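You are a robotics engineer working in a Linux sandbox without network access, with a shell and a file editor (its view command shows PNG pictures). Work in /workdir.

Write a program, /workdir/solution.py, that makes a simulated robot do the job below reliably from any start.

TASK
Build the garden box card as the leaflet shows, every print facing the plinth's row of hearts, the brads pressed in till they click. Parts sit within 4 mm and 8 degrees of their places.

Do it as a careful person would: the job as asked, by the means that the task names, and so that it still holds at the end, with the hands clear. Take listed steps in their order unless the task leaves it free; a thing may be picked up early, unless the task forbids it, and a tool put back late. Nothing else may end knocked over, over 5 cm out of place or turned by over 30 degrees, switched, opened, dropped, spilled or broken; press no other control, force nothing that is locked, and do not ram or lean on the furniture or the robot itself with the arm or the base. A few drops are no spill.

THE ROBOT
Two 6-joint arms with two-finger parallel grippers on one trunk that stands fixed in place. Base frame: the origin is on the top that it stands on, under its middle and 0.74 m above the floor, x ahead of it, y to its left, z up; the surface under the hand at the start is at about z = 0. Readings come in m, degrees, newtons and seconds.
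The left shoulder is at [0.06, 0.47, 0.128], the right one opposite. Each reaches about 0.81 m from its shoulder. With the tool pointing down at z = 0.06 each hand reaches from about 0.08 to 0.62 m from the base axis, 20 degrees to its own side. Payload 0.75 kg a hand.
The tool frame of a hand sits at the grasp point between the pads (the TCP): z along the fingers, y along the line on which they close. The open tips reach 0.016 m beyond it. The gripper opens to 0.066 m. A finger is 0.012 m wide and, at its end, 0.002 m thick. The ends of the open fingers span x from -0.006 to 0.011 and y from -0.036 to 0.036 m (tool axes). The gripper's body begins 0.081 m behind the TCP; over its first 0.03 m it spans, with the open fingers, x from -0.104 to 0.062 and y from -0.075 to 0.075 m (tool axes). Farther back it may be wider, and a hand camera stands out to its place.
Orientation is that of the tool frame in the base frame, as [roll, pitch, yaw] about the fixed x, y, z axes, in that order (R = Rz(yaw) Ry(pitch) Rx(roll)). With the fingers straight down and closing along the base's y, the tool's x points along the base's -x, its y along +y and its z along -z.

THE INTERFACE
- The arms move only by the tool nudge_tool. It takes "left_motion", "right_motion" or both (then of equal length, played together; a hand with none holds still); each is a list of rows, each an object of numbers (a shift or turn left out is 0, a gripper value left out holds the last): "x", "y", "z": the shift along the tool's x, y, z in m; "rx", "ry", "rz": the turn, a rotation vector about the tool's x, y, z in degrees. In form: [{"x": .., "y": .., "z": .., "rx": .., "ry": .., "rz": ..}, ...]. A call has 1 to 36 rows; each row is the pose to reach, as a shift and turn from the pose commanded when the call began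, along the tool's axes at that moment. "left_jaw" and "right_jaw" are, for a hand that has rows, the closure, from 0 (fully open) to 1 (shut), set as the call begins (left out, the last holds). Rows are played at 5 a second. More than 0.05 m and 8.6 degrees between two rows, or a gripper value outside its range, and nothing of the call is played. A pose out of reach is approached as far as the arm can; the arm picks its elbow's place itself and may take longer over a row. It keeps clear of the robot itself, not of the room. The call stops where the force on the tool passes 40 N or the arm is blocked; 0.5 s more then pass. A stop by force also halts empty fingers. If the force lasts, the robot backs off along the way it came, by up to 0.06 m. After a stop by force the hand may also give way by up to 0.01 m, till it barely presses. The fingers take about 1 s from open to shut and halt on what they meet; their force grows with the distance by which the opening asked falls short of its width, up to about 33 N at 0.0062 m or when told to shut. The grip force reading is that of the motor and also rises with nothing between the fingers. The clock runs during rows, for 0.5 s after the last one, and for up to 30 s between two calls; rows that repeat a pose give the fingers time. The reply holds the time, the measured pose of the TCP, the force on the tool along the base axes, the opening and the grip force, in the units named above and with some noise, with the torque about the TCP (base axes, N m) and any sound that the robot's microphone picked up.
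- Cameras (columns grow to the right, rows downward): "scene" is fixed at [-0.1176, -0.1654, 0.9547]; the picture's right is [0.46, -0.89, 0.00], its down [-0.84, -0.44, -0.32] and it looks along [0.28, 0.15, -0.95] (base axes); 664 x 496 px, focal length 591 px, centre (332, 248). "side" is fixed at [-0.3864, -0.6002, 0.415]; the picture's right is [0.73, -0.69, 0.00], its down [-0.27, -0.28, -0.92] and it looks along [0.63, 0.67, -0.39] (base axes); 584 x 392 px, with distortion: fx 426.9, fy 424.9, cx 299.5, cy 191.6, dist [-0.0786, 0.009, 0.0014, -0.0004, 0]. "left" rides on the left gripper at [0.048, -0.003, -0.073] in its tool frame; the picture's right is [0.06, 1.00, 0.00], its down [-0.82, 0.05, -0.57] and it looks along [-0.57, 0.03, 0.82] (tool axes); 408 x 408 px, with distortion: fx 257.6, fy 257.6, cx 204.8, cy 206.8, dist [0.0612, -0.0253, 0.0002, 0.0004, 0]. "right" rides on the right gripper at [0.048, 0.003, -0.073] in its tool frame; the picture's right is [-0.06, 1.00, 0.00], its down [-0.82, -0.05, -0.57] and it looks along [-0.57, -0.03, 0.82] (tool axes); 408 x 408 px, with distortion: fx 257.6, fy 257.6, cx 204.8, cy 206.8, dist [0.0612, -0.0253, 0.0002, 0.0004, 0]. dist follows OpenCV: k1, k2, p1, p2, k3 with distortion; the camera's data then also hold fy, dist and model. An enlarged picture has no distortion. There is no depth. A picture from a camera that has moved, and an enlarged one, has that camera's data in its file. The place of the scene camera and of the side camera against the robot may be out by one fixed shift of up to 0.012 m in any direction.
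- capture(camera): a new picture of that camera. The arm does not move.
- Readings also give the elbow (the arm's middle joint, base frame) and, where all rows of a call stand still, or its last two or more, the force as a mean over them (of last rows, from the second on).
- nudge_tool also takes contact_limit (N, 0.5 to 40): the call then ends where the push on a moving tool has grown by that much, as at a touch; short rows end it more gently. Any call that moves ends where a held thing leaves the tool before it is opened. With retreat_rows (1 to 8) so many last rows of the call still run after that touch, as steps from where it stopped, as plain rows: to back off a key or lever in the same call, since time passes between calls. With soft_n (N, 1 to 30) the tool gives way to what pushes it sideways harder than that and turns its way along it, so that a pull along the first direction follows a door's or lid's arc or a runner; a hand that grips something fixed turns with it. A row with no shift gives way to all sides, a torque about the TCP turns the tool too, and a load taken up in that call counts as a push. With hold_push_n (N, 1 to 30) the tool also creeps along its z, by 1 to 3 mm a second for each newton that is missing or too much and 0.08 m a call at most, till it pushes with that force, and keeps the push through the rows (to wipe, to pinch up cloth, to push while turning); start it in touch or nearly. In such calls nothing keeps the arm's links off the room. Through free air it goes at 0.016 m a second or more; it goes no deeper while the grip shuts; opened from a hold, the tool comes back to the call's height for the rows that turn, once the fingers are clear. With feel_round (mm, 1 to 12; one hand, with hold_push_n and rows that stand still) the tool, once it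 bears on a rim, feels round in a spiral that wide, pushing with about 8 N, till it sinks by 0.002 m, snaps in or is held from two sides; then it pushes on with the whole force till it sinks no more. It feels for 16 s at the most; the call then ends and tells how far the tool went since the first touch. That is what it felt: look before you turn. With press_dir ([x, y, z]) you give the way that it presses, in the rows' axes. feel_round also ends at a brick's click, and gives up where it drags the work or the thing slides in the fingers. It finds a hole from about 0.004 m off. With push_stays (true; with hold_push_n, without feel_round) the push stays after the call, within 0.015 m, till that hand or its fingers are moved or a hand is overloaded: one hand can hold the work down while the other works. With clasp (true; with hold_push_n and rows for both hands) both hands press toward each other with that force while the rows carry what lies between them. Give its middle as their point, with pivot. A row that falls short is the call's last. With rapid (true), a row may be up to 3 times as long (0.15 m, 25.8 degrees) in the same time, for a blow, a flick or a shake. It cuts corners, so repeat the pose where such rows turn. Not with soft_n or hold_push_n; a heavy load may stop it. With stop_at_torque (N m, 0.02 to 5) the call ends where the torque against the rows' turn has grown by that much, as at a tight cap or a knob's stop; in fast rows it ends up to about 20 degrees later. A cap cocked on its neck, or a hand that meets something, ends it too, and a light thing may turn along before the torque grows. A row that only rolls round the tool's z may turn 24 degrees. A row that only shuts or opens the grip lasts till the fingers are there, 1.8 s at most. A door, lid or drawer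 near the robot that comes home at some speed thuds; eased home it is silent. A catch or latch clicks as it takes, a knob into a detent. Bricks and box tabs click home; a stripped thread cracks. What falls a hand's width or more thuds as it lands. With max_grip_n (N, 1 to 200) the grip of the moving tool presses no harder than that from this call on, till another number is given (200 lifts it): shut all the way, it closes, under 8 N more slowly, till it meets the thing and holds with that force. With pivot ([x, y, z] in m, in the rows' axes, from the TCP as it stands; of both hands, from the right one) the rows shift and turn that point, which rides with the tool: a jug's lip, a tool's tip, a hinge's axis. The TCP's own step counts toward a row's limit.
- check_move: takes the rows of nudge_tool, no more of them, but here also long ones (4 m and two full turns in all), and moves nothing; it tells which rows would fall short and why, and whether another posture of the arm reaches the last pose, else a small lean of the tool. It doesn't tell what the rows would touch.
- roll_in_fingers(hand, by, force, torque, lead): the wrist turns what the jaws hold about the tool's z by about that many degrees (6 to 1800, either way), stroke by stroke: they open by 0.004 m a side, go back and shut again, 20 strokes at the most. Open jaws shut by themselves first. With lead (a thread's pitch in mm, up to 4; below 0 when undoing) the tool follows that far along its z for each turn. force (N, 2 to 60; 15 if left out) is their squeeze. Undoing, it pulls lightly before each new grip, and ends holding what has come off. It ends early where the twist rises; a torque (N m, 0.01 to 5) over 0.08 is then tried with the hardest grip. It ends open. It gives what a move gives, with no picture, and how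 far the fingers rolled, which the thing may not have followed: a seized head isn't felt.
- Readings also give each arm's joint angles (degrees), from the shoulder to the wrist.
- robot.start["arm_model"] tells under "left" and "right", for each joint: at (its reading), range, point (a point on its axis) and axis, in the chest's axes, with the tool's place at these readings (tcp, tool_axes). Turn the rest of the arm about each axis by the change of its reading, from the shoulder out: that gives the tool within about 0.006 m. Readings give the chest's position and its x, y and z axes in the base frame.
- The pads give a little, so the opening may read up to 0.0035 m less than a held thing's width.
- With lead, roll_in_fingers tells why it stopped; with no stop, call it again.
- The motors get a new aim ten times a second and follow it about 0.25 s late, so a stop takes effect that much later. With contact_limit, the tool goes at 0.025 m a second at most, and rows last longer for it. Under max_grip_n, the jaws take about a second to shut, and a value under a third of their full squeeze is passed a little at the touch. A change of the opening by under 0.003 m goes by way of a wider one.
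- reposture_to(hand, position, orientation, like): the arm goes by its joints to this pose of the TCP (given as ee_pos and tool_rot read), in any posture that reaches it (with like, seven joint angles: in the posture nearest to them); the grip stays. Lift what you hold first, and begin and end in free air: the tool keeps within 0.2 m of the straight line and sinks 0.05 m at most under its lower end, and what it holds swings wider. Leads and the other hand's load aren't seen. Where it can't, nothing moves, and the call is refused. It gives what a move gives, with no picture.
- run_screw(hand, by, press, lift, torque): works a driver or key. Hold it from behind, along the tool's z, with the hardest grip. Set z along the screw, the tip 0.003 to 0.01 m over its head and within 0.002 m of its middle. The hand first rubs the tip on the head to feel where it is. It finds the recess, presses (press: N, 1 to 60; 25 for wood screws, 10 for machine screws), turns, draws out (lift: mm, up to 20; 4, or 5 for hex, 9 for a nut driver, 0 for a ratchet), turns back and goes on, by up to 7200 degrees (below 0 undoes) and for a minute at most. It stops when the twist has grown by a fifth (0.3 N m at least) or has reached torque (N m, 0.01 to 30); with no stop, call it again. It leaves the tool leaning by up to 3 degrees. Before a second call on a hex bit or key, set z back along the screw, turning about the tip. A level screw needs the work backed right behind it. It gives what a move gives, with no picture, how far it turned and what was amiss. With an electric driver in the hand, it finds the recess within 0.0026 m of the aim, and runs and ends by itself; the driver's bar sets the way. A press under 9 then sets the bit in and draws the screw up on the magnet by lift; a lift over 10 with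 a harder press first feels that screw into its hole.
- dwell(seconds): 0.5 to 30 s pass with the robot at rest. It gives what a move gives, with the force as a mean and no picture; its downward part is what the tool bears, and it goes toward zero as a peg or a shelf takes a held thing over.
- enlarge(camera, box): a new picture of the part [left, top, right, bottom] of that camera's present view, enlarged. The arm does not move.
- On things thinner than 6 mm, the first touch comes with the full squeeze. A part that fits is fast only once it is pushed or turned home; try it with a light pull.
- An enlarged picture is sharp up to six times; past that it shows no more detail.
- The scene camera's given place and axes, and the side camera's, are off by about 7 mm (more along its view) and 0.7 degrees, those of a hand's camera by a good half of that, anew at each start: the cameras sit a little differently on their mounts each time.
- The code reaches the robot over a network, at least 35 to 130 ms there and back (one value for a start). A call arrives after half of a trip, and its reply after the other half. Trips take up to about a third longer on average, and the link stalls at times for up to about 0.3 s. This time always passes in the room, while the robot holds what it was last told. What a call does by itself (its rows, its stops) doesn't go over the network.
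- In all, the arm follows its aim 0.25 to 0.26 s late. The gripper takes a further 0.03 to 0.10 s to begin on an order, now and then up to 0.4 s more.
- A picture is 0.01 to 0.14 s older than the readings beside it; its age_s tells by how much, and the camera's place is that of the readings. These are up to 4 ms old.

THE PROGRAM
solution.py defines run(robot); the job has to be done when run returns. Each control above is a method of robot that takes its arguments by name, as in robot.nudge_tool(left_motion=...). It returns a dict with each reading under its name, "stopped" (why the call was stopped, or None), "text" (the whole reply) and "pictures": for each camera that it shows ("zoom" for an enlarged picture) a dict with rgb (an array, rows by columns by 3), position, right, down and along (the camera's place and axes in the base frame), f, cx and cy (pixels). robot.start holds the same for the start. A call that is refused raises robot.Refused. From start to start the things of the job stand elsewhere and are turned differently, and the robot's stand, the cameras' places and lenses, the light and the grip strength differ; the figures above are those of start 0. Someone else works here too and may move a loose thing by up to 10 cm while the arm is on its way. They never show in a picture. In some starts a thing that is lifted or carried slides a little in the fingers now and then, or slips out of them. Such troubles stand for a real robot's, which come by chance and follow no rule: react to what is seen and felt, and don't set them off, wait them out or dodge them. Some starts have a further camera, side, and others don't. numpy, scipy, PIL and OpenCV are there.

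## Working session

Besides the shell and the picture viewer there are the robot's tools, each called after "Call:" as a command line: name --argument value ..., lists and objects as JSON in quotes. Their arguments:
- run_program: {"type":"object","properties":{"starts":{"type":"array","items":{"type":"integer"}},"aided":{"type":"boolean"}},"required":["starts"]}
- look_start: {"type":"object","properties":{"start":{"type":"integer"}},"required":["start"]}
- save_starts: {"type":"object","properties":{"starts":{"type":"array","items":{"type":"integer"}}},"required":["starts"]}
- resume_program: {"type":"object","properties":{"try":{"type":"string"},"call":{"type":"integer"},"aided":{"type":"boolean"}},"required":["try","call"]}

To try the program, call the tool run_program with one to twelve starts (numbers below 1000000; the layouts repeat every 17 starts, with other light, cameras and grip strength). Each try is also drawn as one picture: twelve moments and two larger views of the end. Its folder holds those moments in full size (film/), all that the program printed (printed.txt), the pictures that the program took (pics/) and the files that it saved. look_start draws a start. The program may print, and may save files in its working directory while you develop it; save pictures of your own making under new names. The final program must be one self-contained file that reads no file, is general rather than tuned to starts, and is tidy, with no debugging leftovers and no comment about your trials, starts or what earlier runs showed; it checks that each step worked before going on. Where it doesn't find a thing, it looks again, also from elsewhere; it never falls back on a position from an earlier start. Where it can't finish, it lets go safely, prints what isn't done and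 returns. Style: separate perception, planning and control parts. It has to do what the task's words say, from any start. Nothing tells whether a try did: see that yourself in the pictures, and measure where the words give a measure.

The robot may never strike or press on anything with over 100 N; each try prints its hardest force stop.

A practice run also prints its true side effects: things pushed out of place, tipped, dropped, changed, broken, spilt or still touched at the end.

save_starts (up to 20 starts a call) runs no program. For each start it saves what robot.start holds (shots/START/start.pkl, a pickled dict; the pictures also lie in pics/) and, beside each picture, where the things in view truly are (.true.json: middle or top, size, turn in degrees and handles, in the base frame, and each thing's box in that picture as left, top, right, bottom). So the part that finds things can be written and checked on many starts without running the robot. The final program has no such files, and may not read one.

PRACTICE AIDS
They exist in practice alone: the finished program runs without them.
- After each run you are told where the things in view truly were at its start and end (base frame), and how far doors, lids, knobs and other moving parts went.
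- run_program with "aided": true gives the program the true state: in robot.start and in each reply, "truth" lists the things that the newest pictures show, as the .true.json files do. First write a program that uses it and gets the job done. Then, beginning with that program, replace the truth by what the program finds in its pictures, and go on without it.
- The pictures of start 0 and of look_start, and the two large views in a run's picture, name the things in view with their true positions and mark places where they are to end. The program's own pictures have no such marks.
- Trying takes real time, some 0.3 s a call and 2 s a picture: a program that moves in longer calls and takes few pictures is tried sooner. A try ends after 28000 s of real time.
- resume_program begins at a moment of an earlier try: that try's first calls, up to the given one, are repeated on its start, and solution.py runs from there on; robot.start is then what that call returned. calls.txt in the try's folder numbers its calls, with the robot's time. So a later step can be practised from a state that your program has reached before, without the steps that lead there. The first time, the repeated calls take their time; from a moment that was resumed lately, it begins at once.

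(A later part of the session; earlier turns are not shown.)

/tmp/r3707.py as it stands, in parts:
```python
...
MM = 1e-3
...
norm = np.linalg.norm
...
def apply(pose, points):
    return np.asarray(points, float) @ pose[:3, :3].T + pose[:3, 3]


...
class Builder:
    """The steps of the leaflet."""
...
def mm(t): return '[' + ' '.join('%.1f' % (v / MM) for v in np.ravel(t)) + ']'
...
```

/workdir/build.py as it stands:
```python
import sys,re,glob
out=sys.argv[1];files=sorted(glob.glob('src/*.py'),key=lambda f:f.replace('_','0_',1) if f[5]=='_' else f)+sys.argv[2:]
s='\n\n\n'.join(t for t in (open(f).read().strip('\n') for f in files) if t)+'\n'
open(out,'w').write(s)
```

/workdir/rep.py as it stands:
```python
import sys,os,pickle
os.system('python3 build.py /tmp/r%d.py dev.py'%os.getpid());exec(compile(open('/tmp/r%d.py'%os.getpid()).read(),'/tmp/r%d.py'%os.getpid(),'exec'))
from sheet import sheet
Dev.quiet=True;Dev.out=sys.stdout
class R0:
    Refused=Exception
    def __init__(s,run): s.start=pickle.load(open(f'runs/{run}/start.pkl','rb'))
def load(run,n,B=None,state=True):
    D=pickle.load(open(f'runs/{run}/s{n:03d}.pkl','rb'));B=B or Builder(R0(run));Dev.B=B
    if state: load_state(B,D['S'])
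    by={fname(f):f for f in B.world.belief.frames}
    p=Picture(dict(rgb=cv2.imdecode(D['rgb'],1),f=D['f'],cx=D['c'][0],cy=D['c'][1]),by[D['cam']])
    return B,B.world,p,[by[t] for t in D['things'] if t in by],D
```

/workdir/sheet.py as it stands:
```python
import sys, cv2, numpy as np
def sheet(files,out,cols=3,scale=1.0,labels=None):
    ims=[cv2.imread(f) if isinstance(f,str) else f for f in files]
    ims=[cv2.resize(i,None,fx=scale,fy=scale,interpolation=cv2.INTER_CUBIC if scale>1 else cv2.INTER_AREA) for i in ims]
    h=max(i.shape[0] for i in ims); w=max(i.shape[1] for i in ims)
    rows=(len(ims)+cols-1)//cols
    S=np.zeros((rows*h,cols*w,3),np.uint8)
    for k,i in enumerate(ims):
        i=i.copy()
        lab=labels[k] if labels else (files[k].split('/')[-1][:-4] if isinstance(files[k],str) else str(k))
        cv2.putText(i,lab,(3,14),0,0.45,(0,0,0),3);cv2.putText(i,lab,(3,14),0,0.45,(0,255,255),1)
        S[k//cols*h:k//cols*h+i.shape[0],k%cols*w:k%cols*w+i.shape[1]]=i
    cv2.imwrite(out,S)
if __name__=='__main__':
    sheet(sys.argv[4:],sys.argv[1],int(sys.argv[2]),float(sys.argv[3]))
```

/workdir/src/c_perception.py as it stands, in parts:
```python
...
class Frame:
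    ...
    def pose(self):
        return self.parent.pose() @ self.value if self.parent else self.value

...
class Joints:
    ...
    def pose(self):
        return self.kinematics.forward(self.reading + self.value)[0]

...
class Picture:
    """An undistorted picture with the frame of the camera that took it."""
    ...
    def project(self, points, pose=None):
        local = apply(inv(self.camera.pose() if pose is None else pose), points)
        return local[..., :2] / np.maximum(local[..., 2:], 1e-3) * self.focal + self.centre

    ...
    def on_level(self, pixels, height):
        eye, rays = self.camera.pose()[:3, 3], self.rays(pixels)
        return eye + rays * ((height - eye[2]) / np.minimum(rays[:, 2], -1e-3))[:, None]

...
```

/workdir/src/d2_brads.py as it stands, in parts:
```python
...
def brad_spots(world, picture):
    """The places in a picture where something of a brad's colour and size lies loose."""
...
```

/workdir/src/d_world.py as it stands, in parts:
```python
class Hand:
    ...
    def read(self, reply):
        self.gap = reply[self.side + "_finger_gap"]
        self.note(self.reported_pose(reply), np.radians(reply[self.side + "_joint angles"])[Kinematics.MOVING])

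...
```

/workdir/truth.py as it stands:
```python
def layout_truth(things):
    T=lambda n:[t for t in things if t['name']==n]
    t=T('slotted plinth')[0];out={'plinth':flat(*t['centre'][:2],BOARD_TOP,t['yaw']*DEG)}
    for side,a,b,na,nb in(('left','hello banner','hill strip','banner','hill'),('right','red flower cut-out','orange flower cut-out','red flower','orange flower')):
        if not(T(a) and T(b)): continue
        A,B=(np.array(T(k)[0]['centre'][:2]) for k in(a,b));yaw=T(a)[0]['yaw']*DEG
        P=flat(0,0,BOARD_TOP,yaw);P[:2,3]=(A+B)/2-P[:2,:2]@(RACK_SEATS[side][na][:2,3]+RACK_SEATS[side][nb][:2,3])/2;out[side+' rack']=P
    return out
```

```bash
cd /workdir && cat > t23.py <<'E'
exec(open('rep.py').read());exec(open('truth.py').read())
import json
out={}
for n in range(17):
    class R: Refused=Exception;start=pickle.load(open(f'shots/{n}/start.pkl','rb'))
    B=Builder(R);W=B.world;T=layout_truth(json.load(open(f'shots/{n}/pics/000_scene.true.json'))['things'])
    W.plinth.value=T['plinth']
    for s in('left','right'):
        if s+' rack' in T: W.racks[s].value=T[s+' rack']
    line=[]
    for c in W.fixed_cameras.values():
        p=Picture(R.start['pictures'][c.name],c);sp=brad_spots(W,p);line.append(c.name+' '+' '.join(mm(s[:2]) for s in sp))
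    print(n,*line,'racks',mm(W.racks['left'].value[:2,3]),mm(W.racks['right'].value[:2,3]))
E
python3 t23.py
```

```text
0 scene [51.3 143.6] [-34.0 -277.7] [97.5 -11.7] [327.5 -454.2] [445.2 -501.2] side [-30.8 -295.6] [335.2 -491.8] [103.1 -29.1] racks [138.0 270.3] [142.1 -263.6]
1 scene [260.7 -411.2] [28.0 -128.9] [365.0 -238.6] side [247.9 -407.6] [351.6 -236.5] [18.1 -130.7] racks [138.8 254.4] [144.1 -261.6]
2 scene [316.6 -214.3] [-49.9 -94.2] [64.6 -71.6] side [-36.4 -84.9] [327.5 -208.7] [77.2 -64.3] racks [149.8 309.4] [150.0 -205.0]
3 scene [89.0 -131.0] [320.3 -214.6] [36.8 -143.1] side [247.7 -277.3] [48.5 -142.2] [102.8 -126.6] racks [150.0 265.0] [146.0 -269.7]
4 scene [1.0 122.8] [348.4 -267.5] [281.6 -129.2] side [345.5 -253.6] [281.2 -116.8] racks [146.9 271.3] [149.5 -257.0]
5 scene [176.4 -420.9] [168.2 301.8] [279.7 -189.4] [168.5 256.0] side  racks [150.0 265.0] [140.0 -264.9]
6 scene [314.5 -199.5] [293.7 -283.5] [188.6 -402.5] side  racks [151.0 258.6] [146.7 -264.4]
7 scene [219.7 -121.0] [314.3 -325.6] [214.0 -396.3] side [306.4 -327.0] [205.5 -396.1] [213.1 -125.1] racks [142.9 259.2] [145.0 -271.7]
8 scene [-33.7 -280.3] [-9.5 -165.2] [39.3 -120.1] side [-30.7 -275.4] [-6.5 -159.3] [325.4 -484.2] [40.9 -114.3] racks [150.0 265.0] [150.0 -255.0]
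9 scene [303.3 -111.9] [289.0 -244.2] [316.8 -288.4] side [279.6 -243.7] [307.8 -287.3] [294.5 -112.0] racks [131.0 260.1] [150.0 -255.0]
10 scene [91.0 23.8] [97.8 -68.5] [131.9 -128.7] side  racks [136.0 271.1] [150.0 -255.0]
11 scene [305.1 -173.8] [136.0 -110.7] [272.3 -418.2] [168.0 300.5] [171.1 250.0] side [279.5 -415.3] [313.2 -175.2] racks [148.9 269.8] [152.5 -263.7]
12 scene [300.9 -260.3] [-4.8 -122.7] [275.0 -406.9] side [268.2 -406.3] [292.9 -266.0] racks [154.0 249.7] [150.0 -255.0]
13 scene [333.4 -105.3] [311.3 -318.2] [120.4 -88.0] side [287.6 -332.4] [308.2 -128.5] [104.2 -114.7] racks [130.0 269.4] [150.0 -255.0]
14 scene [362.5 -495.7] [144.0 -71.7] [341.3 -308.2] side [280.3 -353.6] [338.7 -311.4] racks [133.0 262.2] [150.0 -255.0]
15 scene [273.3 -71.1] [321.8 -318.2] [196.6 -389.1] side [223.1 -247.4] [260.5 -77.3] racks [150.0 265.0] [150.0 -255.0]
16 scene [320.3 -284.8] [186.4 -93.6] side [319.8 -276.0] [184.9 -88.1] [186.3 -122.7] racks [150.0 268.5] [150.0 -255.0]
```

```bash
cd /workdir && python3 -c "
from sheet import sheet
import cv2
ims=[cv2.imread(f'shots/{n}/pics/000_scene.png') for n in (0,8,14,16,12,5)]
sheet(ims,'v/a.png',3,0.9,[str(n) for n in (0,8,14,16,12,5)])"
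```

```text
(no output)
```

View /workdir/v/a.png

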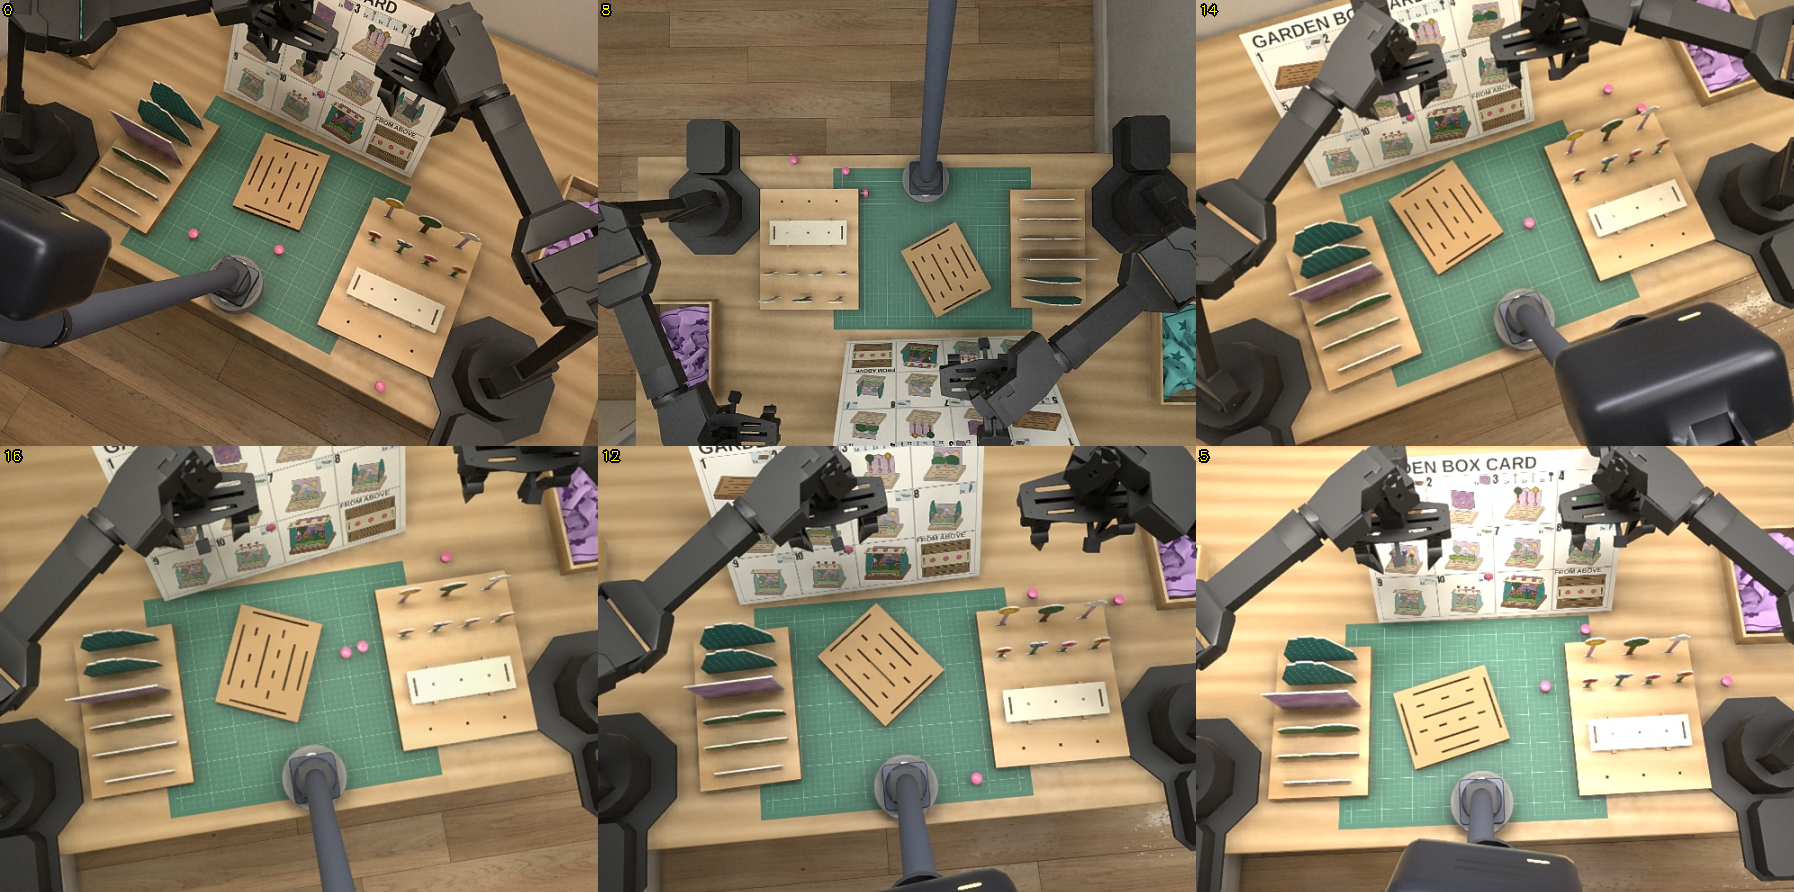

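```bash
cd /workdir && cat > t24.py <<'E'
exec(open('rep.py').read());exec(open('truth.py').read())
import json
for n in range(17):
    class R: Refused=Exception;start=pickle.load(open(f'shots/{n}/start.pkl','rb'))
    B=Builder(R);W=B.world;T=layout_truth(json.load(open(f'shots/{n}/pics/000_scene.true.json'))['things'])
    W.plinth.value=T['plinth']
    for c in W.fixed_cameras.values():
        p=Picture(R.start['pictures'][c.name],c)
        ch=np.dstack([p.log[...,0]-p.log[...,1],p.log[...,2]-p.log[...,1]])
        g=np.array([(x,y,0) for x in np.arange(-60,61,7) for y in np.arange(-50,51,7)])*MM
        u=p.project(apply(W.plinth.pose(),g)).astype(int);wood=np.median(ch[u[:,1],u[:,0]],0)
        d=ch-wood;m=((d[...,0]>0.08)&(d[...,1]>0.3)).astype(np.uint8);m=cv2.morphologyEx(m,cv2.MORPH_OPEN,np.ones((3,3),np.uint8))
        k,l,st,mid=cv2.connectedComponentsWithStats(m);s=''
        for i in range(1,k):
            P=p.on_level(mid[i],.011)[0];size=2*np.sqrt(st[i,4]/np.pi)*norm(P-c.pose()[:3,3])/p.focal
            if 11*MM<size<30*MM and -.1<P[0]<.4 and -.55<P[1]<.2: s+=' %s d%.0f %s'%((P[:2]/MM).round().astype(int),size/MM,np.median(d[l==i],0).round(2))
        print(n,c.name,'wood',wood.round(2),s)
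E
python3 t24.py
```

```text
0 scene wood [ 0.25 -0.37]  [ 51 144] d18 [0.28 0.51] [ 98 -12] d18 [0.27 0.51] [ -34 -278] d19 [0.32 0.51]
0 side wood [ 0.21 -0.35]  [103 -29] d15 [0.25 0.5 ] [ 282 -235] d22 [0.64 0.46] [ 333 -494] d14 [0.19 0.54] [ -31 -296] d19 [0.35 0.5 ]
1 scene wood [ 0.22 -0.35]  [ 392 -511] d18 [0.19 0.83] [ 325 -495] d15 [0.16 0.78] [ 365 -239] d18 [0.32 0.49] [ 261 -411] d20 [0.32 0.49] [  28 -129] d17 [0.19 0.51]
1 side wood [ 0.16 -0.34]  [  18 -131] d14 [0.21 0.5 ] [ 351 -237] d17 [0.33 0.46] [ 248 -407] d19 [0.33 0.49] [ 308 -464] d15 [0.19 0.82] [ 388 -478] d13 [0.1  0.73] [ 400 -491] d15 [0.19 0.86] [ 368 -493] d15 [0.14 0.78]
2 scene wood [ 0.15 -0.27]  [387  82] d12 [0.26 0.44] [ 317 -214] d18 [0.28 0.48] [ 384 -449] d23 [0.23 0.88] [ 360 -460] d17 [0.2  0.85] [ 373 -520] d15 [0.09 0.68] [ 368 -549] d19 [0.16 0.74] [ 335 -488] d13 [0.18 0.83] [ 296 -445] d20 [0.21 0.86] [ 65 -71] d17 [0.24 0.49] [-50 -94] d18 [0.27 0.49]
2 side wood [ 0.18 -0.29]  [ 328 -208] d15 [0.31 0.42] [ 262 -184] d18 [0.61 0.45] [ 77 -64] d16 [0.24 0.47] [ 388 -470] d28 [0.13 0.74] [ 350 -468] d14 [0.11 0.73] [ 313 -457] d16 [0.21 0.61] [ 318 -488] d17 [0.13 0.72] [-100   10] d16 [0.18 0.5 ] [-37 -85] d18 [0.31 0.48] [ 321 -519] d12 [0.12 0.46]
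3 scene wood [ 0.19 -0.28]  [ 320 -215] d16 [0.34 0.49] [  89 -131] d17 [0.22 0.51] [  37 -143] d15 [0.19 0.48]
3 side wood [ 0.19 -0.3 ]  [ 330 -214] d14 [0.35 0.43] [ 270 -264] d21 [0.65 0.48] [ 103 -127] d16 [0.2  0.49] [  49 -142] d16 [0.2  0.48]
4 scene wood [ 0.22 -0.35]  [ 349 -268] d19 [0.35 0.51] [ 281 -129] d18 [0.31 0.52] [  1 123] d18 [0.3  0.52]
4 side wood [ 0.19 -0.33]  [ -1 142] d15 [0.24 0.49] [ 281 -117] d17 [0.3 0.5] [ 345 -254] d20 [0.37 0.5 ]
5 scene wood [ 0.1 -0.3]  [388 -22] d15 [0.36 0.41] [ 279 -188] d19 [0.25 0.46] [ 176 -421] d19 [0.35 0.47] [ 178 -112] d15 [0.16 0.46]
5 side wood [ 0.17 -0.27]  [ 368 -547] d14 [0.14 0.71] [ 298 -202] d14 [0.25 0.42] [205 198] d14 [0.11 0.41]
6 scene wood [ 0.2  -0.31]  [384  87] d14 [0.32 0.45] [ 315 -199] d19 [0.32 0.51] [ 294 -284] d20 [0.33 0.5 ] [ 313 -486] d20 [0.22 0.84] [ 189 -402] d20 [0.34 0.5 ]
6 side wood [ 0.21 -0.32]  [ 250 -234] d19 [0.62 0.47]
7 scene wood [ 0.16 -0.28]  [ 315 -326] d20 [0.33 0.5 ] [ 219 -121] d18 [0.29 0.52] [ 214 -397] d20 [0.32 0.5 ]
7 side wood [ 0.21 -0.31]  [ 214 -124] d16 [0.29 0.5 ] [ 307 -327] d18 [0.36 0.48] [ 206 -397] d20 [0.37 0.5 ] [ 358 -450] d24 [0.15 0.77]
8 scene wood [ 0.18 -0.31]  [ -34 -280] d19 [0.31 0.48] [ -10 -165] d18 [0.28 0.49] [  40 -121] d14 [0.25 0.48] [ 323 -481] d20 [0.21 0.85] [ 361 -525] d14 [0.19 0.83] [ 381 -539] d12 [0.12 0.74]
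8 side wood [ 0.19 -0.31]  [ 271 -216] d18 [0.61 0.42] [  41 -115] d13 [0.33 0.5 ] [  -6 -159] d18 [0.31 0.49] [ 366 -503] d14 [0.12 0.74] [ 324 -491] d21 [0.23 0.59] [ 338 -532] d21 [0.11 0.71] [ -31 -275] d19 [0.36 0.5 ]
9 scene wood [ 0.19 -0.3 ]  [ 303 -112] d19 [0.26 0.5 ] [ 317 -288] d20 [0.3  0.49] [ 289 -244] d19 [0.32 0.49]
9 side wood [ 0.21 -0.33]  [ 295 -113] d17 [0.29 0.49] [ 280 -244] d19 [0.37 0.47] [ 308 -288] d18 [0.34 0.48]
10 scene wood [ 0.16 -0.29]  [ 393 -535] d19 [0.21 0.84] [ 360 -540] d14 [0.15 0.74] [ 327 -523] d14 [0.2  0.81] [ 132 -128] d12 [0.18 0.47] [ 98 -69] d16 [0.19 0.51] [91 24] d16 [0.22 0.52]
10 side wood [ 0.17 -0.29]  [86 30] d11 [0.22 0.44] [ 91 -58] d14 [0.22 0.44] [ 351 -434] d28 [0.13 0.68] [ 380 -464] d15 [0.13 0.67] [ 395 -511] d24 [0.12 0.64] [ 365 -532] d26 [0.23 0.83]
11 scene wood [ 0.21 -0.29]  [ 305 -174] d19 [0.28 0.5 ] [ 272 -418] d20 [0.34 0.49] [ 305 -503] d18 [0.19 0.81] [ 136 -111] d17 [0.36 0.55]
11 side wood [ 0.18 -0.28]  [ 313 -175] d16 [0.3  0.49] [ 280 -415] d18 [0.39 0.48] [ 351 -457] d26 [0.15 0.75] [ 301 -477] d22 [0.24 0.88]
12 scene wood [ 0.19 -0.31]  [ 369 -524] d18 [0.17 0.81] [ 304 -509] d17 [0.17 0.79] [ 301 -260] d18 [0.32 0.5 ] [ 275 -407] d20 [0.34 0.5 ] [  -5 -123] d19 [0.26 0.51]
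12 side wood [ 0.21 -0.31]  [  -6 -136] d15 [0.24 0.45] [ 293 -266] d15 [0.32 0.45] [ 269 -407] d17 [0.34 0.47] [ 336 -461] d25 [0.14 0.71] [ 288 -479] d20 [0.21 0.82] [ 274 -522] d25 [0.14 0.7 ] [ 368 -500] d20 [0.18 0.77] [ 379 -539] d22 [0.13 0.69]
13 scene wood [ 0.21 -0.32]  [ 387 -494] d13 [0.18 0.8 ] [ 326 -487] d12 [0.17 0.78] [ 297 -526] d11 [0.15 0.77] [ 312 -319] d19 [0.34 0.48] [ 333 -105] d19 [0.29 0.49] [120 -88] d18 [0.27 0.5 ]
13 side wood [ 0.19 -0.31]  [ 104 -114] d15 [0.27 0.48] [ 308 -129] d16 [0.29 0.47] [ 288 -332] d18 [0.38 0.47]
14 scene wood [ 0.23 -0.36]  [ 303 -500] d14 [0.16 0.77] [ 342 -309] d18 [0.27 0.49] [ 284 -352] d18 [0.27 0.47] [144 -71] d16 [0.18 0.51]
14 side wood [ 0.18 -0.31]  [ 339 -312] d15 [0.31 0.46] [ 280 -353] d17 [0.33 0.46] [ 294 -463] d13 [0.17 0.77] [ 378 -481] d13 [0.15 0.76] [ 395 -521] d18 [0.11 0.67] [ 364 -545] d29 [0.21 0.83]
15 scene wood [ 0.22 -0.3 ]  [400  49] d14 [0.35 0.47] [273 -71] d18 [0.29 0.51] [ 321 -318] d19 [0.34 0.5 ] [ 197 -389] d20 [0.33 0.5 ]
15 side wood [ 0.22 -0.3 ]  [260 -77] d15 [0.27 0.48] [ 250 -231] d20 [0.63 0.47] [ 354 -449] d26 [0.13 0.72]
16 scene wood [ 0.2  -0.34]  [ 398 -509] d23 [0.21 0.85] [ 382 -530] d11 [0.16 0.8 ] [ 312 -508] d19 [0.19 0.81] [ 321 -285] d19 [0.33 0.5 ] [ 193 -123] d15 [0.14 0.47] [186 -94] d17 [0.2  0.51]
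16 side wood [ 0.16 -0.33]  [185 -88] d16 [0.2  0.49] [ 187 -122] d15 [0.24 0.5 ] [ 320 -276] d18 [0.35 0.47] [ 253 -248] d20 [0.63 0.45]
```

```bash
cd /workdir && python3 -c "
import json,glob,collections
c=collections.Counter()
for f in glob.glob('shots/*/pics/*.true.json'):
    for t in json.load(open(f))['things']: c[t['name']]+=1
print(c)
from sheet import sheet
import cv2
ims=[cv2.imread(f'shots/{n}/pics/000_side.png')[60:,200:] for n in (1,2,7,10,11,12)]+[cv2.imread(f'shots/{n}/pics/000_scene.png')[:332,280:] for n in (1,11,6)]
sheet(ims,'v/a.png',3,1.4,[str(n) for n in (1,2,7,10,11,12,1,11,6)])"
```

```text
Counter({'dotted side wall': 136, 'slotted plinth': 68, 'sky panel': 68, 'tree cut-out': 68, 'cloud cut-out': 68, 'sun cut-out': 68, 'hill strip': 68, 'pink flower cut-out': 68, 'orange flower cut-out': 68, 'butterfly cut-out': 68, 'red flower cut-out': 68, 'meadow strip': 68, 'hello banner': 68, 'roof strip': 68, 'pink brad': 68})
```

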